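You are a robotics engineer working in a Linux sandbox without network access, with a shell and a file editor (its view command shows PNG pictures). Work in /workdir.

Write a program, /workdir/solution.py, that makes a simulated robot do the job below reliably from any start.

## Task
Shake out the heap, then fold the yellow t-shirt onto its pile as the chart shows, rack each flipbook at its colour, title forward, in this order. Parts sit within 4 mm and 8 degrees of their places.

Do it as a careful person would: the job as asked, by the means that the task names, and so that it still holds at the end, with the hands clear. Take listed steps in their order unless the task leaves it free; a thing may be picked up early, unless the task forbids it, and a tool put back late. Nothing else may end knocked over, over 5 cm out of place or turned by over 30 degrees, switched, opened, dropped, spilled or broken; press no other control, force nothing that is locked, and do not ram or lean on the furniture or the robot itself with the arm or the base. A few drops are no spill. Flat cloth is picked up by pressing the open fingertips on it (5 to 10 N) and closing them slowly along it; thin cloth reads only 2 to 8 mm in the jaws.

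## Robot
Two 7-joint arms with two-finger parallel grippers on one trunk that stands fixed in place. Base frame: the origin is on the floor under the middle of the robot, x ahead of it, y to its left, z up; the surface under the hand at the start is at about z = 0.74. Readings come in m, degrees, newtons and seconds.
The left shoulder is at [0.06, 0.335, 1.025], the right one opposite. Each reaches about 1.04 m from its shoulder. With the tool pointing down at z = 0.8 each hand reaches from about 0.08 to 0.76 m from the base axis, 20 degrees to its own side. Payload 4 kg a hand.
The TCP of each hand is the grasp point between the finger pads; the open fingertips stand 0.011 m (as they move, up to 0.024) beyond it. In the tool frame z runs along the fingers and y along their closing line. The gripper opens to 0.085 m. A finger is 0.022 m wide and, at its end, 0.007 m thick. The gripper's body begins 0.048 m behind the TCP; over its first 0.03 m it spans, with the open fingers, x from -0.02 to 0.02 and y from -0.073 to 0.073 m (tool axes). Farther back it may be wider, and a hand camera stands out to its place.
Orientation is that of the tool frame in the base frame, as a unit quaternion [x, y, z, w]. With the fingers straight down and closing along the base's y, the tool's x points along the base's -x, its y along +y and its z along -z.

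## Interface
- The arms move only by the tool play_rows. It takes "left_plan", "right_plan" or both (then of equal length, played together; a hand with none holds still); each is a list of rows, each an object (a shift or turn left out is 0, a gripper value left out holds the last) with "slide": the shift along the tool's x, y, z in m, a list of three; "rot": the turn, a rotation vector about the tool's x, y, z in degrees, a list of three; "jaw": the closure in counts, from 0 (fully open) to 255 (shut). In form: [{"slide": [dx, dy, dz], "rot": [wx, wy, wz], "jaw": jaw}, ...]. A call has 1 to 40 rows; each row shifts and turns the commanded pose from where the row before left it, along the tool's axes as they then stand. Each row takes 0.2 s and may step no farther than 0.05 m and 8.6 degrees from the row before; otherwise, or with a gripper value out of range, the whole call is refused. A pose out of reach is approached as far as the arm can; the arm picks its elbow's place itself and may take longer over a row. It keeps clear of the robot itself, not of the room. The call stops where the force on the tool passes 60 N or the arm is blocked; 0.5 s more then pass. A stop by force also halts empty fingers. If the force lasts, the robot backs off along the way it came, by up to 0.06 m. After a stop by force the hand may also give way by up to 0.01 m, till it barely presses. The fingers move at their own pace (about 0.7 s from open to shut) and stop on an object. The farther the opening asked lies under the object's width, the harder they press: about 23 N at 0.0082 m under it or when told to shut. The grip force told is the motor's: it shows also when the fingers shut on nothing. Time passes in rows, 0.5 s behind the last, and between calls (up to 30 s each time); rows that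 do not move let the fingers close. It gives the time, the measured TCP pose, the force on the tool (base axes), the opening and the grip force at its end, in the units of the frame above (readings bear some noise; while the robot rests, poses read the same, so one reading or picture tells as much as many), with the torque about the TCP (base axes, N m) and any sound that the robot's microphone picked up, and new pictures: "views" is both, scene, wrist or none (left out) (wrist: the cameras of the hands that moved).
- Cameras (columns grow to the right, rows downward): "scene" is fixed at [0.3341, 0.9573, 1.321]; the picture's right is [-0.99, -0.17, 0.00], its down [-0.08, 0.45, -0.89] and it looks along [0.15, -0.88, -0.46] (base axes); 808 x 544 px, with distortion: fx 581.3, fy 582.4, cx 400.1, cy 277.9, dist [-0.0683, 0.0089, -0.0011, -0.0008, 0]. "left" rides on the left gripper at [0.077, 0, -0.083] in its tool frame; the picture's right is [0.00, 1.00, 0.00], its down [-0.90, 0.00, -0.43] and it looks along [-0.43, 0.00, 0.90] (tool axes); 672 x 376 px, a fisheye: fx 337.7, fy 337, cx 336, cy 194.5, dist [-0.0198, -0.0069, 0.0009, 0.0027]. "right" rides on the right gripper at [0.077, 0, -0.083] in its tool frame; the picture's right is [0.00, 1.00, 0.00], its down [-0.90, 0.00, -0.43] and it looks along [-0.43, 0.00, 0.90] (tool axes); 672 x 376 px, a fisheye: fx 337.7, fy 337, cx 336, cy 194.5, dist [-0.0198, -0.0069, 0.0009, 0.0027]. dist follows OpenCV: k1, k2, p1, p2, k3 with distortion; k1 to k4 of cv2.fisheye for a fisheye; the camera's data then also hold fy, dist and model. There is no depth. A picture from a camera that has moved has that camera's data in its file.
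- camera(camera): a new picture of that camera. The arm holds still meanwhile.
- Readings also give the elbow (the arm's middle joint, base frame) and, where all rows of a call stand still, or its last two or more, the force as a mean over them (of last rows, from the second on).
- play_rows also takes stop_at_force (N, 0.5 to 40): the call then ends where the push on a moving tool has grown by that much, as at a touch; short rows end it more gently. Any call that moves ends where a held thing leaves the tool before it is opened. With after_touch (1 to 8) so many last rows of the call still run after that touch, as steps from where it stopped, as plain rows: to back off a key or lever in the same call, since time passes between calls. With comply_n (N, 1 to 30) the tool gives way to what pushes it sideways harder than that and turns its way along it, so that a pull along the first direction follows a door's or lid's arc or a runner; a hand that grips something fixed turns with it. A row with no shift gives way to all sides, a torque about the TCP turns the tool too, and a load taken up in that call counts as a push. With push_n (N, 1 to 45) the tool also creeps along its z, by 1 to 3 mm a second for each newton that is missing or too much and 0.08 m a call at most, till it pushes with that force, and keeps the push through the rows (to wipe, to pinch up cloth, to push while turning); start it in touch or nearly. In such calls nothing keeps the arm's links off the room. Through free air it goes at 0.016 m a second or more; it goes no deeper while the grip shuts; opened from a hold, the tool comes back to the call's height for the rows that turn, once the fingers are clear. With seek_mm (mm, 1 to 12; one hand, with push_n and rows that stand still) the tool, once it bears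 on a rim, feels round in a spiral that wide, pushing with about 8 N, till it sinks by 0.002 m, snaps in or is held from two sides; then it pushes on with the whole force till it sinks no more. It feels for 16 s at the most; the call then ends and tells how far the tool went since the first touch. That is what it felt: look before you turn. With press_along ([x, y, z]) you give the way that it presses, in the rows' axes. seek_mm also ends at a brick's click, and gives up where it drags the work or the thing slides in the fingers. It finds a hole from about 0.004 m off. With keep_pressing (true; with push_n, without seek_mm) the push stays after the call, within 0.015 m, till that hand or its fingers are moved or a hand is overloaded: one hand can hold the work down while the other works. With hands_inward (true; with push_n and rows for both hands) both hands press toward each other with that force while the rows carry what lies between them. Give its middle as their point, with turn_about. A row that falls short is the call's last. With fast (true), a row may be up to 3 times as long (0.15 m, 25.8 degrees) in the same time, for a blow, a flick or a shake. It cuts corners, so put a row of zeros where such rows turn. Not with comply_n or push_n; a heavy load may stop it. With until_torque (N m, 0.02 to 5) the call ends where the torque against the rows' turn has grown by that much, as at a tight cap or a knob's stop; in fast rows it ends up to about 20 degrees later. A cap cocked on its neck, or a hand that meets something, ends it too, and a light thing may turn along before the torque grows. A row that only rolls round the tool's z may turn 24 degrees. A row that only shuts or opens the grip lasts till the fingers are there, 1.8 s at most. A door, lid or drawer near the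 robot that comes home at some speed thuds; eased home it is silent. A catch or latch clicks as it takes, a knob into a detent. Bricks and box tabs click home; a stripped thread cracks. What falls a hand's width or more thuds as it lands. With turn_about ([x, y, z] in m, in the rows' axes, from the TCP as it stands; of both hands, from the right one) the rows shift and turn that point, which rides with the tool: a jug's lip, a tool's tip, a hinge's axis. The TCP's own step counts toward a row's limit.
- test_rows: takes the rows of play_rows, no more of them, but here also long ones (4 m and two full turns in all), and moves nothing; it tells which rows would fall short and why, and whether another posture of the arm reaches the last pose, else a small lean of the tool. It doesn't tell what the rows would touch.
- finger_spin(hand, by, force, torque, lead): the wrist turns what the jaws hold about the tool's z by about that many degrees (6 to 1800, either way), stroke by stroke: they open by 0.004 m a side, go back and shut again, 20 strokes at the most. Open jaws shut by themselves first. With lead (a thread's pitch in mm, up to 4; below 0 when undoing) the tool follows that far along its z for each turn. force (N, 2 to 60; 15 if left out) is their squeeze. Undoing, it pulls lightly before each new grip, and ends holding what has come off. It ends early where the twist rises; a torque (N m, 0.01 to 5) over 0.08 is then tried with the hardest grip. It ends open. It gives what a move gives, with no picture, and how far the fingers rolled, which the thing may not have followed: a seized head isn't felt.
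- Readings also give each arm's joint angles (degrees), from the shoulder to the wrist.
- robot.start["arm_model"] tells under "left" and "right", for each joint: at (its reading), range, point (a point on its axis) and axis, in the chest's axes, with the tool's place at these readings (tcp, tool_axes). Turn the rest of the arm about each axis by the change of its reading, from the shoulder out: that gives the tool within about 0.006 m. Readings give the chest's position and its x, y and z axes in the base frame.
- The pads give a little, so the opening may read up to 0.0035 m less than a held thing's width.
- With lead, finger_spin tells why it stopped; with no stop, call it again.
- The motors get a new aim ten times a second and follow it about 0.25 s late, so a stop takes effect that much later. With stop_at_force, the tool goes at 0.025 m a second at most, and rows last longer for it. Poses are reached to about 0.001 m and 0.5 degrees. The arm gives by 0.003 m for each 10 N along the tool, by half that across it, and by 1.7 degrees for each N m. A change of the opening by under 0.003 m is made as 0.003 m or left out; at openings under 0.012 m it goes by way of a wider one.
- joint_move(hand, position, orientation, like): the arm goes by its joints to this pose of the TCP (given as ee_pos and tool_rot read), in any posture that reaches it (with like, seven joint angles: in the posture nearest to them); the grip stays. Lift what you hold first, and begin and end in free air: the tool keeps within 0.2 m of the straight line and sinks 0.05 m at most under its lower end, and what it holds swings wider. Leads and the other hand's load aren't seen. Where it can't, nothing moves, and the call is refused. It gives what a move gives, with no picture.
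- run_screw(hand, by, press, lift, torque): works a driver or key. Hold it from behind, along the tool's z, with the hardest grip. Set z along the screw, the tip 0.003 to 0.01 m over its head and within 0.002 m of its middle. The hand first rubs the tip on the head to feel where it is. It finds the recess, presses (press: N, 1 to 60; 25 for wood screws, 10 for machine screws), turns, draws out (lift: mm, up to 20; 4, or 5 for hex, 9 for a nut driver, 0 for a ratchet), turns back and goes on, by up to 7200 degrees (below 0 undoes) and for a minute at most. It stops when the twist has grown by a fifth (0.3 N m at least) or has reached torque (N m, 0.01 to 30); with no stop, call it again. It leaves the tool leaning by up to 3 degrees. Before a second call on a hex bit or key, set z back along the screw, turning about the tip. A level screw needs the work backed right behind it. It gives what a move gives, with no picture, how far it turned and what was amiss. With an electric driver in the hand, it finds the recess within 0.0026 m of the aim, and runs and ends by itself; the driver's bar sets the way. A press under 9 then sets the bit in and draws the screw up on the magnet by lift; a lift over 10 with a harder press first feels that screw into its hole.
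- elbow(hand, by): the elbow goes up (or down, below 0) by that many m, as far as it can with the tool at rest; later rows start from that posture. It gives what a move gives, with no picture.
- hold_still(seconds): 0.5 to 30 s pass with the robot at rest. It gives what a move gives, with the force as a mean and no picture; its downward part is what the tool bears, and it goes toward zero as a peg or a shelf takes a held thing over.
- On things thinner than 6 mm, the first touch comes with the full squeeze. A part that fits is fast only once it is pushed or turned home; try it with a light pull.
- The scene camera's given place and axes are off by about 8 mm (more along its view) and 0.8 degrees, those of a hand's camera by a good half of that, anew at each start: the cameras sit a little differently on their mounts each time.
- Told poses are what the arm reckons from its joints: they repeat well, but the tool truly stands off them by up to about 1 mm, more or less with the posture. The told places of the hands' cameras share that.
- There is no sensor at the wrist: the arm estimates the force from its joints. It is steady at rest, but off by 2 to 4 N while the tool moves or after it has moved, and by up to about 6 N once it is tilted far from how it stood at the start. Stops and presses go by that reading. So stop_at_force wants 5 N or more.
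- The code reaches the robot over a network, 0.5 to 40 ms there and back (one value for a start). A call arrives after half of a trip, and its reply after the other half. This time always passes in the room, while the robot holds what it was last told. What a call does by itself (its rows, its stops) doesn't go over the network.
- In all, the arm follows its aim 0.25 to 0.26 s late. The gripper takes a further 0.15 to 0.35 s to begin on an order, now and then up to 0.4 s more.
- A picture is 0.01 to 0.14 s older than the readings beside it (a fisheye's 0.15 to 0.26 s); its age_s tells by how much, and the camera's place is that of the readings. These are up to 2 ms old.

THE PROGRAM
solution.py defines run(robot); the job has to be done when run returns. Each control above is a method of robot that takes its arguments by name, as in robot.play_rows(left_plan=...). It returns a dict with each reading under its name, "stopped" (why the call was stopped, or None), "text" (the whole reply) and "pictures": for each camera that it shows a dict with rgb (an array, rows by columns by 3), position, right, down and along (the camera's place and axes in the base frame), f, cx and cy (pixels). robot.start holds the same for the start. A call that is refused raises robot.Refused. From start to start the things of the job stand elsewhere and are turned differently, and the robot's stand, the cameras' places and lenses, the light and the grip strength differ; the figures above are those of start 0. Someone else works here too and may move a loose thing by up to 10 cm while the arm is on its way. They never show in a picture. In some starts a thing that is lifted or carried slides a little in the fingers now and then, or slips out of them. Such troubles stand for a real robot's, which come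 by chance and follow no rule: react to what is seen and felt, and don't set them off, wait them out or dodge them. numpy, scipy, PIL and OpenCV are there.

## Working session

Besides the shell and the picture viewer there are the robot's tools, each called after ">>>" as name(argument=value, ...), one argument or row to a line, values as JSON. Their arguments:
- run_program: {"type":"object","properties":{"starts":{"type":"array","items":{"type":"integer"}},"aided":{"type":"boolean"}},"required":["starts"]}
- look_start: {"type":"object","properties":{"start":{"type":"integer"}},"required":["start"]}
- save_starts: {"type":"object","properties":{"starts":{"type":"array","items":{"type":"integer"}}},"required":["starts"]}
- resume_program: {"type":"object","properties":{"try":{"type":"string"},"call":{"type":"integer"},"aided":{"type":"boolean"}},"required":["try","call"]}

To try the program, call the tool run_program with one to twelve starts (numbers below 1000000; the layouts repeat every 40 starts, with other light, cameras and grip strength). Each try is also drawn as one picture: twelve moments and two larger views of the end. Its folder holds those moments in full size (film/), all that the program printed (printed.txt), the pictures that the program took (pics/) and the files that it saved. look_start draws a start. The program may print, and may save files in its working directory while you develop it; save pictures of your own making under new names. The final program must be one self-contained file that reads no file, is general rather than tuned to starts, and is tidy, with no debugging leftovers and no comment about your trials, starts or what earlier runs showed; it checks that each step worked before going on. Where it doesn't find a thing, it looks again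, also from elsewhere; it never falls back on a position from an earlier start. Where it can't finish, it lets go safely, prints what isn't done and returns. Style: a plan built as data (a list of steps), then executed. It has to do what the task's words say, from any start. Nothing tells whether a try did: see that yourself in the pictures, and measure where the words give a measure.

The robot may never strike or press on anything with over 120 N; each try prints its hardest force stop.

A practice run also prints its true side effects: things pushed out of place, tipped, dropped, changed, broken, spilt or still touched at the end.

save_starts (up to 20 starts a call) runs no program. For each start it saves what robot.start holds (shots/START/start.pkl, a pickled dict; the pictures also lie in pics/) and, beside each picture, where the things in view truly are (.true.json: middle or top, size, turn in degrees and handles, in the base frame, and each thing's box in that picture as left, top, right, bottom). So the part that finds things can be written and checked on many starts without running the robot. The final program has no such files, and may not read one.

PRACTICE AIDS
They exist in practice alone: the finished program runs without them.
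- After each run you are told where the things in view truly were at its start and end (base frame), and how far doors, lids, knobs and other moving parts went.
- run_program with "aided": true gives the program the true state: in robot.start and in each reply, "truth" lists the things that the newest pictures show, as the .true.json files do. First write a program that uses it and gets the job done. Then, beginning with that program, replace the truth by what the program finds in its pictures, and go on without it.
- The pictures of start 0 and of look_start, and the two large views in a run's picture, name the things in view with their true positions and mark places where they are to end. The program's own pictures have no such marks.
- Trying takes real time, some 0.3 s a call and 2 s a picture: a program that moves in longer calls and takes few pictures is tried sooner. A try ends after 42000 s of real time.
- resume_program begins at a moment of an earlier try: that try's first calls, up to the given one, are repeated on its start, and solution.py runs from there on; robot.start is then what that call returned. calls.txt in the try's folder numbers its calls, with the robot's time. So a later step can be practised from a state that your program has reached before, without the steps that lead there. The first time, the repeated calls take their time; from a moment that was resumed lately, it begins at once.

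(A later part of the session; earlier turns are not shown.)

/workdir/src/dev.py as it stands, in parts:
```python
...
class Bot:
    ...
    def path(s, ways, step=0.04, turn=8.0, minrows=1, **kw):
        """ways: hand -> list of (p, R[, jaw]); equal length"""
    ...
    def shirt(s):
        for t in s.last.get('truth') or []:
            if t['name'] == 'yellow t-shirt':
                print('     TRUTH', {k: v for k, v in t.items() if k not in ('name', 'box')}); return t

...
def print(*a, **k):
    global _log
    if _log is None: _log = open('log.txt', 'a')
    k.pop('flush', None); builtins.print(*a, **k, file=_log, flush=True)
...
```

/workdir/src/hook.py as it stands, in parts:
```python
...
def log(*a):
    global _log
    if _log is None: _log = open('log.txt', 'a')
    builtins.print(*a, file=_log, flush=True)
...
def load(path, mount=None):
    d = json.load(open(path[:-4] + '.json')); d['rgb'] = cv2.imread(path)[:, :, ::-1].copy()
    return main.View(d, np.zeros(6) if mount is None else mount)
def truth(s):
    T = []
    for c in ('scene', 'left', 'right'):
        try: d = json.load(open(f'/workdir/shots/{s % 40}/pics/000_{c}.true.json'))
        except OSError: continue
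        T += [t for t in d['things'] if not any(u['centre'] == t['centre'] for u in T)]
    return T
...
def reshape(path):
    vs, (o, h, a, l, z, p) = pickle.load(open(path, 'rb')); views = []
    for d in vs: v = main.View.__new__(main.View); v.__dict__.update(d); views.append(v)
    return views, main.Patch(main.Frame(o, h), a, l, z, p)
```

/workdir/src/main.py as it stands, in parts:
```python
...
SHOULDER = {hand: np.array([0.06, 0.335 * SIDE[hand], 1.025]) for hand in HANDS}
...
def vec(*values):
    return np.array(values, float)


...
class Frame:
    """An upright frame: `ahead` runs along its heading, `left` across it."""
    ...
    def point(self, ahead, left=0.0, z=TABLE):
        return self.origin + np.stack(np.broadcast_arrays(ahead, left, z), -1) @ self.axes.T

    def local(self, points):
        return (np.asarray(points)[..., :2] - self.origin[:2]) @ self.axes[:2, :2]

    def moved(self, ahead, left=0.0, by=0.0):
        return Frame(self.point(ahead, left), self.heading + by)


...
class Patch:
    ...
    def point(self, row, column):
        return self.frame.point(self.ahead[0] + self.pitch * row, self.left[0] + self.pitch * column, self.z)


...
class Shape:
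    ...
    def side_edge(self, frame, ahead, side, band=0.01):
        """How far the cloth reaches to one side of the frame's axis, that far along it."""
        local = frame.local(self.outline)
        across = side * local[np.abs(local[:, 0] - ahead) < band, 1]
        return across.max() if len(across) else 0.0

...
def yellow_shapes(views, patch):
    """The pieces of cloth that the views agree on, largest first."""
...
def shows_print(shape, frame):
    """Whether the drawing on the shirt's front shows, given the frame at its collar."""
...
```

View /workdir/tmp/m.png

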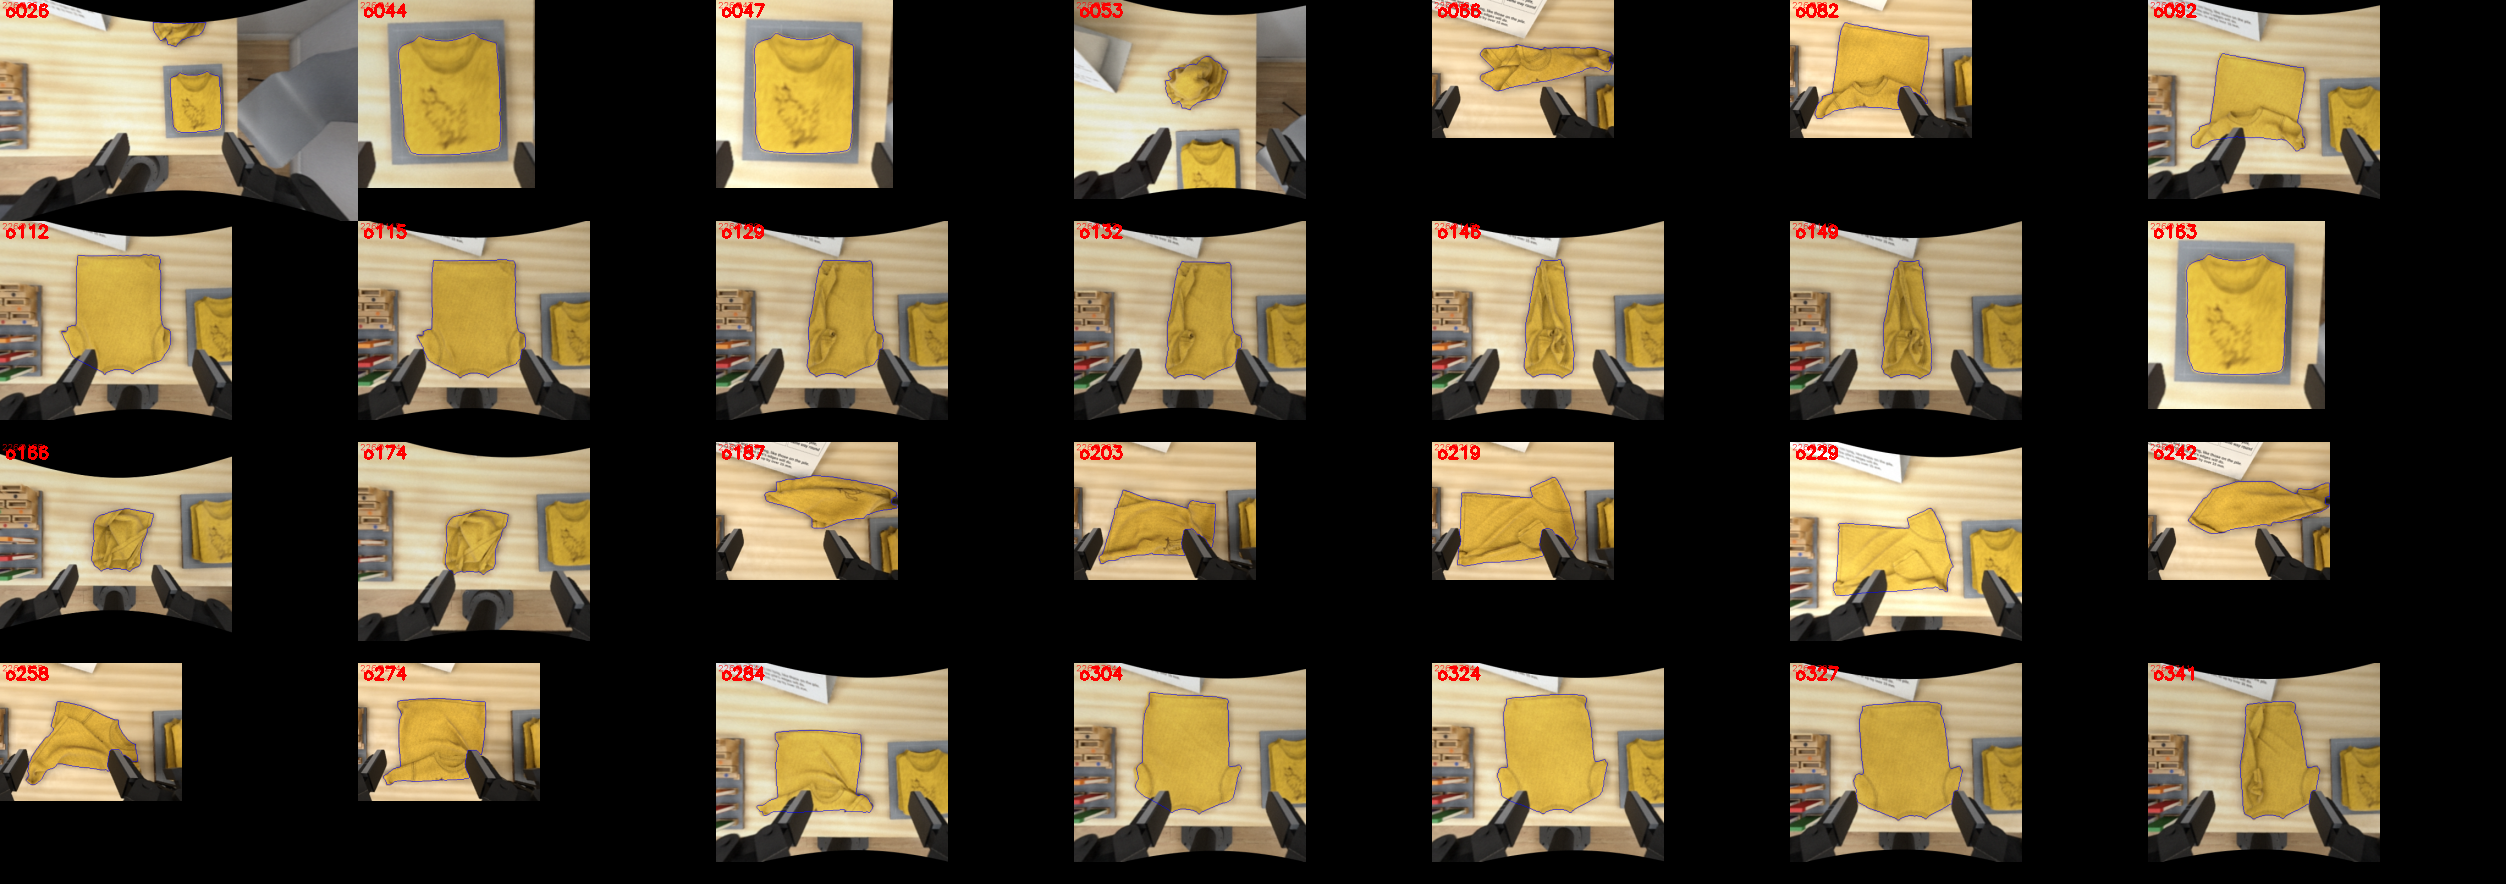

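```bash
cd /workdir && cat tmp/t6.py && cat src/dry.py && timeout 500 python3 tmp/t6.py 2>&1 | tail -44 | cut -c1-170
```

```text
import sys; sys.path.insert(0,'/workdir/src')
from dry import *
class Refused(Exception): pass
class Fake:
    Refused = Refused
    def __init__(s):
        s.P={h:(vec(0.45,0.3*SIDE[h],1.05),facing(0)) for h in HANDS}; s.t=0; s.start=s.out(); s.warn=[]; s.gap={}
    def out(s):
        o={'time':s.t}
        for h in HANDS:
            o[h+'_ee_pos']=s.P[h][0].tolist(); o[h+'_tool_rot']=Rotation.from_matrix(s.P[h][1]).as_quat().tolist(); o[h+'_opening']=0.003; o[h+'_ft_force']=[0,0,0]
        return o
    def check(s,h):
        q=elbow_up(h,*s.P[h]); st=stretch(h,*s.P[h])
        if not 0.25<st<0.73 or abs(q[5])>115 or abs(q[6])>172 or abs(q[0])>100:
            f=sys._getframe(1); n=[]
            while f:
                if f.f_code.co_filename.endswith('main.py'): n.append(f.f_code.co_name)
                f=f.f_back
            w=(h,'<'.join(n[2:5]))
            if w not in [x[0] for x in s.warn]: s.warn.append((w,round(st,3),np.round(q).astype(int).tolist()))
    def clear(s):
        pts={}
        for h in HANDS:
            p,a=s.P[h]; w=p-WRIST_TO_TCP*a[:,2]; q=elbow_up(h,p,a); e=SHOULDER[h]+UPPER_ARM*(turn('z',-SIDE[h]*q[0])@turn('y',q[1]))[:,2]
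            t=np.linspace(0,1,12)[:,None]; g=p-0.085*a[:,2]
            P=[np.c_[SHOULDER[h]+t*(e-SHOULDER[h]),[0.047]*12],np.c_[e+t*(w-e),[0.045]*12],np.c_[w+t*(g-w),[0.042]*12],np.c_[p+a@CAMERA_PLACE-0.01*a[:,2]+(2*t-1)*0.05*a[:,1],[0.018]*12]]
            pts[h]=np.vstack(P)
        A,B=pts['left'],pts['right']; d=(np.linalg.norm(A[:,None,:3]-B[None,:,:3],axis=2)-A[:,None,3]-B[None,:,3]).min()
        f=sys._getframe(1); n=[]
        while f:
            if f.f_code.co_filename.endswith('main.py'): n.append(f.f_code.co_name)
            f=f.f_back
        s.gap[n[-1]]=min(s.gap.get(n[-1],9),round(float(d),3))
    def play_rows(s,**k):
        for i in range(max(len(k.get(h+'_plan',[])) for h in HANDS)):
          s.clear()
          for h in HANDS:
            for r in k.get(h+'_plan',[])[i:i+1]:
                p,a=s.P[h]; sl=np.array(r.get('slide',[0,0,0])); ro=np.array(r.get('rot',[0,0,0]))
                m=3 if k.get('fast') else 1
                assert np.linalg.norm(sl)<=0.05*m and np.linalg.norm(ro)<=8.6*m
                s.P[h]=(p+a@sl,a@Rotation.from_rotvec(np.radians(ro)).as_matrix()); s.check(h)
        s.t+=0.5+0.2*max(len(k.get(h+'_plan',[])) for h in HANDS); return s.out()
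    def joint_move(s,hand,position,orientation,like):
        s.P[hand]=(np.array(position),Rotation.from_quat(orientation).as_matrix()); s.check(hand); s.t+=2.5; return s.out()
    def hold_still(s,seconds): s.t+=seconds; return s.out()
main.Rig.look=lambda self,h: load('shots/0/pics/000_left.png')
G=[]
main.print=lambda *a: G.append([g and (round(g[0]),g[1]) for g in a[1]]) if a[0]=='side grips' else None
piles={20:(0.62,-0.51),31:(0.583,-0.498),19:(0.534,-0.508),34:(0.4365,-0.594),15:(0.597,-0.458),9:(0.4,-0.549)}
for s in map(int,sys.argv[1:]) if sys.argv[1:] else range(40):
    T={t['name']:t for t in truth(s)}; k=vec(*T['sales rack board']['centre'])
    G.clear(); R=Fake(); job=Job(R); job.rack=Frame(k+vec(0.076,0,0))
    job.pile=Frame(vec(*T['shirt pile board']['centre']),T['shirt pile board']['yaw']+90) if 'shirt pile board' in T else Frame(vec(*piles.get(s,k[:2]+vec(0,-0.72))))
    job.last_seen=vec(*T['yellow t-shirt']['centre']); job.work=work_frame(job); fake(job,ORDER)
    try:
        for st in PLAN[2:11]: name=st.name; st.action(job)
        print(s,'ok',list(R.gap.values()),G,[w[0] for w in R.warn])
    except Trouble as e: print(s,name,e,list(R.gap.values()),G)
"""dry run: synthetic shapes"""
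from hook import *
def poly(frame, pts):
    return [frame.point(a, l) for a, l in pts]
def mirror(h): return h + [(a, -l) for a, l in h[::-1]]
def states(job):
    w = job.work
    heap = Frame(job.last_seen, 45)
    S = {}
    S['heap'] = poly(heap, [(0.085*np.cos(t), 0.11*np.sin(t)) for t in np.linspace(0, 2*np.pi, 30)])
    S['strip'] = poly(w, [(0.37,-0.27),(0.45,-0.1),(0.36,0.14),(0.34,0.14),(0.28,-0.1),(0.35,-0.27)])
    S['D'] = poly(w, [(0.08,0.21),(0.28,0.07),(0.3,0.1),(0.4,0.09),(0.35,-0.13),(0.28,-0.22),(0.08,-0.22),(0.1,0)])
    S['M'] = poly(w, [(a,-l) for a,l in [(0.08,0.21),(0.28,0.07),(0.3,0.1),(0.4,0.09),(0.35,-0.13),(0.28,-0.22),(0.08,-0.22),(0.1,0)]])
    S['S'] = poly(w, mirror([(0.09,0.2),(0.12,0.2),(0.16,0.155),(0.385,0.155)]))
    S['ear'] = poly(w, [(0.09,0.2),(0.12,0.2),(0.16,0.155),(0.34,0.155),(0.385,0.11),(0.385,-0.155),(0.16,-0.155),(0.12,-0.2),(0.09,-0.2)])
    f = w.moved(0.01, 0, 2)
    half = [(0.012,0),(0,.051),(.048,.142),(.09,.195),(.17,.205),(.19,.155),(.425,.153)]
    S['flat'] = poly(f, mirror(half))
    def one(h,s=0.088): return [(0.012,0),(0,.051),(.02,.085),(0.1,0.088),(0.13,s),(0.16,0.088),(.3,.08),(.425,h)]
    def two(a, b): return poly(f, a + [(x, -y) for x, y in b[::-1]])
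    S['l0'], S['l1'], S['l2'] = two(one(0.11,0.14), half), two(one(0.11), half), two(one(0.058), half)
    S['r0'], S['r1'], S['r2'] = two(one(0.058), one(0.11,0.14)), two(one(0.058), one(0.11)), two(one(0.058), one(0.058))
    S['packet'] = poly(f, mirror([(0,.053),(.02,.086),(.215,.086)]))
    S['stacked'] = poly(job.pile, mirror([(-.112,.09),(.112,.09)]))
    return S
def fake(job, order):
    S = states(job); now = [0]
    def shapes(views, patch):
        l = patch.frame.local(np.array(S[order[now[0]]]))
        cells = np.stack([(l[:,1]-patch.left[0])/patch.pitch, (l[:,0]-patch.ahead[0])/patch.pitch], 1)
        m = np.zeros(patch.points.shape[:2], np.uint8); cv2.fillPoly(m, [np.round(cells).astype(np.int32)], 1)
        return [Shape(patch, m > 0, views)] if m.any() else []
    main.measure_pile = lambda job, pile: pile; main.yellow_shapes = shapes; main.has_cloth = lambda job, hand: True; main.shows_print = lambda *a: False
    if not hasattr(main, 'real_pinch'): main.real_pinch = main.pinch
    def pinch(job, grips, *a, **k):
        main.real_pinch(job, grips, *a, **k); now[0] += 1
    main.pinch = pinch
ORDER = os.environ.get('ORDER', 'heap strip S flat l2 r2 packet stacked').split()
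0 ok [0.12, 0.057, 0.01, 0.048, 0.575] [[(-18, 20), (22, 36)], [(22, 20), (-18, 20)]] [('right', 'carry<fold_hem'), ('left', 'release<fold_hem'), ('right', 'release<fold_
1 ok [0.121, 0.054, 0.01, 0.048, 0.576] [[(-18, 20), (30, 46)], [(22, 20), (-26, 42)]] [('left', 'carry<fold_hem'), ('right', 'carry<fold_hem'), ('left', 'release<fold_he
2 ok [0.12, 0.044, 0.01, 0.048, 0.558] [[(-24, 20), (22, 15)], [(22, 11), (-18, 35)]] [('right', 'carry<fold_hem'), ('right', 'release<fold_hem')]
3 ok [0.12, 0.063, 0.01, 0.048, 0.576] [[(-18, 20), (22, 21)], [(22, 20), (-18, 33)]] [('right', 'carry<fold_hem'), ('left', 'release<fold_hem'), ('right', 'release<fold_
4 ok [0.121, 0.065, 0.01, 0.048, 0.569] [[(-18, 20), (22, 15)], [(22, 20), (-26, 38)]] [('right', 'carry<fold_hem'), ('right', 'release<fold_hem')]
5 ok [0.12, 0.057, 0.01, 0.048, 0.576] [[(-18, 20), (22, 35)], [(22, 20), (-18, 35)]] [('left', 'carry<fold_hem'), ('right', 'carry<fold_hem'), ('left', 'release<fold_hem
6 ok [0.119, 0.095, 0.01, 0.048, 0.576] [[(-18, 20), (22, 21)], [(22, 20), (-18, 18)]] [('left', 'carry<fold_hem'), ('right', 'carry<fold_hem'), ('right', 'release<fold_h
7 ok [0.121, 0.074, 0.01, 0.048, 0.576] [[(-18, 20), (22, 15)], [(22, 20), (-18, 29)]] [('right', 'carry<fold_hem'), ('right', 'release<fold_hem')]
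8 ok [0.122, 0.066, 0.01, 0.048, 0.576] [[(-18, 20), (22, 15)], [(22, 20), (-18, 32)]] [('right', 'carry<fold_hem'), ('right', 'release<fold_hem')]
9 ok [0.12, 0.044, 0.01, 0.048, 0.561] [[(-24, 20), (22, 15)], [(22, 11), (-18, 35)]] [('right', 'carry<fold_hem'), ('right', 'release<fold_hem')]
10 ok [0.12, 0.063, 0.01, 0.048, 0.576] [[(-18, 20), (22, 21)], [(22, 20), (-18, 33)]] [('right', 'carry<fold_hem'), ('left', 'release<fold_hem'), ('right', 'release<fold
11 ok [0.122, 0.066, 0.01, 0.048, 0.576] [[(-18, 20), (22, 15)], [(22, 20), (-18, 32)]] [('right', 'carry<fold_hem'), ('right', 'release<fold_hem')]
12 ok [0.119, 0.094, 0.01, 0.048, 0.576] [[(-18, 20), (22, 23)], [(22, 20), (-18, 16)]] [('left', 'carry<fold_hem')]
13 ok [0.12, 0.063, 0.01, 0.048, 0.576] [[(-18, 20), (22, 22)], [(22, 20), (-18, 33)]] [('left', 'carry<fold_hem'), ('right', 'carry<fold_hem'), ('left', 'release<fold_he
14 ok [0.12, 0.057, 0.01, 0.048, 0.576] [[(-18, 20), (22, 37)], [(22, 20), (-18, 33)]] [('left', 'carry<fold_hem'), ('right', 'carry<fold_hem'), ('left', 'release<fold_he
15 ok [0.121, 0.05, 0.01, 0.048, 0.576] [[(-18, 20), (22, 38)], [(22, 20), (-34, 50)]] [('left', 'carry<fold_hem'), ('right', 'carry<fold_hem'), ('left', 'release<fold_he
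16 ok [0.12, 0.063, 0.01, 0.048, 0.576] [[(-18, 20), (22, 22)], [(22, 20), (-18, 33)]] [('left', 'carry<fold_hem'), ('right', 'carry<fold_hem'), ('left', 'release<fold_he
17 ok [0.12, 0.066, 0.01, 0.048, 0.576] [[(-18, 20), (22, 23)], [(22, 20), (-18, 32)]] [('left', 'carry<fold_hem'), ('right', 'carry<fold_hem'), ('left', 'release<fold_he
18 turn the shirt over onto its pile the left hand cannot reach [ 0.63 -0.66  1.03] [0.144, 0.041, 0.016] [[(-27, 20), (22, 15)], [(-64, 55), (12, 25)]]
19 ok [0.122, 0.056, 0.01, 0.048, 0.574] [[(-18, 20), (22, 21)], [(22, 20), (-34, 55)]] [('right', 'carry<fold_hem'), ('right', 'release<fold_hem')]
20 ok [0.128, 0.054, 0.01, 0.048, 0.573] [[(-18, 20), (22, 29)], [(-48, 40), (12, 25)]] [('right', 'carry<fold_hem'), ('right', 'release<fold_hem')]
21 ok [0.119, 0.061, 0.01, 0.048, 0.565] [[(-20, 20), (22, 15)], [(22, 11), (-18, 29)]] [('right', 'carry<fold_hem'), ('right', 'release<fold_hem')]
22 ok [0.12, 0.077, 0.01, 0.048, 0.567] [[(-18, 20), (22, 31)], [(22, 20), (-18, 23)]] [('right', 'carry<fold_hem'), ('left', 'release<fold_hem'), ('right', 'release<fold
23 ok [0.12, 0.063, 0.01, 0.048, 0.576] [[(-18, 20), (22, 22)], [(22, 20), (-18, 33)]] [('left', 'carry<fold_hem'), ('right', 'carry<fold_hem'), ('left', 'release<fold_he
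24 ok [0.126, 0.053, 0.01, 0.033, 0.373] [[(68, 40), (-8, 25)], [(32, 20), (-18, 15)]] [('left', 'carry<fold_hem')]
25 ok [0.12, 0.047, 0.01, 0.048, 0.556] [[(-23, 20), (22, 15)], [(22, 11), (-18, 34)]] [('right', 'carry<fold_hem'), ('right', 'release<fold_hem')]
26 ok [0.12, 0.057, 0.01, 0.048, 0.576] [[(-18, 20), (22, 35)], [(22, 20), (-18, 35)]] [('left', 'carry<fold_hem'), ('right', 'carry<fold_hem'), ('left', 'release<fold_he
27 ok [0.12, 0.066, 0.01, 0.048, 0.576] [[(-18, 20), (22, 22)], [(22, 20), (-18, 32)]] [('left', 'carry<fold_hem'), ('right', 'carry<fold_hem'), ('left', 'release<fold_he
28 ok [0.12, 0.052, 0.01, 0.048, 0.575] [[(-18, 20), (22, 40)], [(22, 20), (-18, 31)]] [('left', 'carry<fold_hem'), ('right', 'carry<fold_hem'), ('left', 'release<fold_he
29 ok [0.121, 0.049, 0.01, 0.048, 0.574] [[(-18, 20), (22, 15)], [(22, 20), (-26, 47)]] [('right', 'carry<fold_hem'), ('right', 'release<fold_hem')]
30 ok [0.122, 0.066, 0.01, 0.048, 0.576] [[(-18, 20), (22, 15)], [(22, 20), (-18, 32)]] [('right', 'carry<fold_hem'), ('right', 'release<fold_hem')]
31 ok [0.126, 0.064, 0.01, 0.048, 0.575] [[(-18, 20), (22, 33)], [(-46, 40), (12, 25)]] [('left', 'carry<fold_hem'), ('right', 'carry<fold_hem'), ('left', 'release<fold_h
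32 ok [0.102, 0.097, 0.01, 0.048, 0.576] [[(-18, 20), (22, 20)], [(22, 20), (-18, 18)]] [('left', 'carry<fold_hem'), ('right', 'carry<fold_hem'), ('right', 'release<fold_
33 ok [0.121, 0.055, 0.01, 0.048, 0.546] [[(-18, 20), (22, 15)], [(22, 20), (-26, 43)]] [('right', 'carry<fold_hem'), ('right', 'release<fold_hem')]
34 ok [0.122, 0.069, 0.01, 0.048, 0.544] [[(-21, 20), (22, 15)], [(22, 20), (-34, 47)]] [('right', 'carry<fold_hem'), ('right', 'release<fold_hem')]
35 ok [0.121, 0.06, 0.01, 0.048, 0.576] [[(-18, 20), (30, 41)], [(22, 20), (-18, 29)]] [('left', 'carry<fold_hem'), ('right', 'carry<fold_hem'), ('right', 'release<fold_h
36 ok [0.12, 0.063, 0.01, 0.048, 0.576] [[(-18, 20), (22, 22)], [(22, 20), (-18, 33)]] [('left', 'carry<fold_hem'), ('right', 'carry<fold_hem'), ('left', 'release<fold_he
37 ok [0.119, 0.034, 0.01, 0.047, 0.31] [[(71, 48), (-8, 25)], [(39, 20), (-18, 15)]] [('left', 'carry<fold_hem')]
38 ok [0.12, 0.063, 0.01, 0.048, 0.576] [[(-18, 20), (22, 22)], [(22, 20), (-18, 33)]] [('left', 'carry<fold_hem'), ('right', 'carry<fold_hem'), ('left', 'release<fold_he
39 ok [0.118, 0.077, 0.01, 0.048, 0.543] [[(-18, 10), (22, 24)], [(22, 20), (-18, 15)]] []
```

```bash
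cd /workdir && python3 - <<'E'
import sys; sys.path.insert(0,'src')
from hook import *
for s in (18,20,31,19,34,15,9,2,25):
    T={t['name']:t for t in truth(s)}
    b=T.get('shirt pile board'); print(s, b and {k:b[k] for k in b if k not in ('box','name')}, T['sales rack board']['centre'])
E
ls runs | grep -E 'start(18|58|98|138)$'; ls runs/020_start18/pics | head -30
```

```text
18 {'centre': [0.489, -0.697, 0.744], 'size': [0.23, 0.28, 0.009], 'yaw': -101.0, 'tilt': 0, 'foot_top_z': [0.74, 0.749]} [0.495, 0.005, 0.75]
20 None [0.595, 0.205, 0.75]
31 None [0.595, 0.255, 0.75]
19 None [0.545, 0.205, 0.75]
34 None [0.445, 0.155, 0.75]
15 None [0.595, 0.305, 0.75]
9 None [0.395, 0.205, 0.75]
2 {'centre': [0.365, -0.534, 0.744], 'size': [0.23, 0.28, 0.009], 'yaw': -92.0, 'tilt': 0, 'foot_top_z': [0.74, 0.749]} [0.395, 0.205, 0.75]
25 None [0.395, 0.205, 0.75]
006_start18
020_start18
021_start18
027_start98ls: cannot access 'runs/020_start18/pics': No such file or directory
```

```bash
cd /workdir && python3 - <<'E'
import sys,glob,re; sys.path.insert(0,'src')
from hook import *
D={}
for f in sorted(glob.glob('runs/0*/log.txt')):
    s=int(f.split('start')[1].split('/')[0].split('_')[0])%40
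    for l in open(f):
        if l.startswith('pile ['):
            v=[float(x) for x in re.findall(r'-?\d+\.\d*(?:e-?\d+)?',l)]
            D[s]=Frame(vec(*v[:3]),v[3]); break
for s in range(40):
    T={t['name']:t for t in truth(s)}
    if s not in D and 'shirt pile board' in T: D[s]=Frame(vec(*T['shirt pile board']['centre']),T['shirt pile board']['yaw']+90)
print(sorted(((round(float(np.linalg.norm((p.point(0.13,0.06)-SHOULDER['left'])[:2])),3),s) for s,p in D.items()),reverse=True)[:14], 'unknown',[s for s in range(40) if s not in D])
E
```

```text
[(1.148, 18), (1.027, 20), (1.015, 31), (1.002, 19), (1.0, 15), (0.998, 34), (0.959, 9), (0.938, 30), (0.937, 33), (0.936, 29), (0.934, 25), (0.93, 4), (0.927, 13), (0.919, 2)] unknown [36, 38]
```

```bash
cd /workdir && cat > tmp/t41.py <<'E'
"""stack measures: runs"""
import sys; sys.path.insert(0,'/workdir/src')
from hook import *
import glob,re
main.print=lambda *a:L.append(a)
for run in sys.argv[1:]:
  for d in sorted(glob.glob(f'runs/{run}_start*')):
    T=open(d+'/log.txt').read()
    for m in re.finditer(r'STEP check that the shirt[^\n]* (\d+)\n',T):
        n=int(m.group(1)); job=pickle.load(open(d+'/job%03d.pkl'%n,'rb')); pile=job['pile']
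        f=[p for p in sorted(glob.glob(d+'/v*.pkl')) if int(p[-7:-4])>n][0]; views,patch=reshape(f)
        sh=min(yellow_shapes(views,patch),key=lambda s:np.linalg.norm(pile.local(s.centre))); l=1000*pile.local(sh.outline); L=[]
        shows_print(sh,pile.moved(0.15,0,180))
        e=[np.array([sh.side_edge(pile,at,side,0.004) for at in np.linspace(-0.08,0.08,17)])*1000 for side in (1,-1)]
        print(d[5:],'near %.0f far %.0f left %.0f right %.0f'%(-l[:,0].min(),l[:,0].max(),l[:,1].max(),-l[:,1].min()),'size %.0f x %.0f'%tuple(np.ptp(l,axis=0)),'bulge',[round(x.max()-np.median(x)) for x in e],'print %.3f'%L[0][1][0])
E
python3 tmp/t41.py 030 033; python3 tmp/t33.py 030 122,128,135,136,137,139,140,150,151,154,155,157 6
```

```text
030_start122 near 121 far 117 left 95 right 96 size 238 x 191 bulge [3, 7] print 0.068
030_start128 near 131 far 119 left 85 right 85 size 250 x 170 bulge [2, 1] print 0.069
030_start135 near 122 far 116 left 91 right 85 size 238 x 176 bulge [4, 4] print 0.013
030_start136 near 127 far 111 left 85 right 94 size 238 x 179 bulge [2, 5] print 0.064
030_start137 near 117 far 119 left 94 right 96 size 236 x 190 bulge [5, 7] print 0.070
030_start139 near 112 far 121 left 108 right 95 size 233 x 203 bulge [18, 3] print 0.092
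030_start140 near 123 far 111 left 88 right 109 size 234 x 197 bulge [4, 13] print 0.060
030_start150 near 124 far 116 left 92 right 90 size 240 x 182 bulge [2, 2] print 0.085
030_start151 near 124 far 110 left 85 right 105 size 234 x 190 bulge [0, 7] print 0.030
030_start154 near 121 far 115 left 89 right 99 size 236 x 188 bulge [3, 3] print 0.096
030_start155 near 127 far 121 left 97 right 111 size 248 x 208 bulge [9, 5] print 0.088
030_start157 near 116 far 118 left 85 right 95 size 234 x 180 bulge [2, 5] print 0.086
033_start200 near 118 far 103 left 97 right 86 size 221 x 183 bulge [4, 2] print 0.045
033_start201 near 116 far 112 left 94 right 87 size 228 x 181 bulge [5, 2] print 0.061
033_start203 near 119 far 110 left 97 right 89 size 229 x 186 bulge [7, 2] print 0.032
033_start205 near 111 far 109 left 95 right 96 size 220 x 191 bulge [5, 5] print 0.020
033_start206 near 115 far 109 left 104 right 96 size 224 x 200 bulge [7, 5] print 0.056
033_start207 near 113 far 112 left 89 right 85 size 225 x 174 bulge [3, 1] print 0.057
033_start209 near 105 far 111 left 90 right 95 size 216 x 185 bulge [2, 2] print 0.077
033_start213 near 115 far 109 left 110 right 89 size 224 x 199 bulge [10, 2] print 0.057
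033_start222 near 119 far 104 left 91 right 92 size 223 x 183 bulge [2, 4] print 0.072
033_start223 near 119 far 106 left 109 right 98 size 225 x 207 bulge [5, 3] print 0.023
033_start226 near 114 far 111 left 86 right 106 size 225 x 192 bulge [3, 6] print 0.047
033_start227 near 110 far 122 left 103 right 84 size 232 x 187 bulge [8, 1] print 0.086
```

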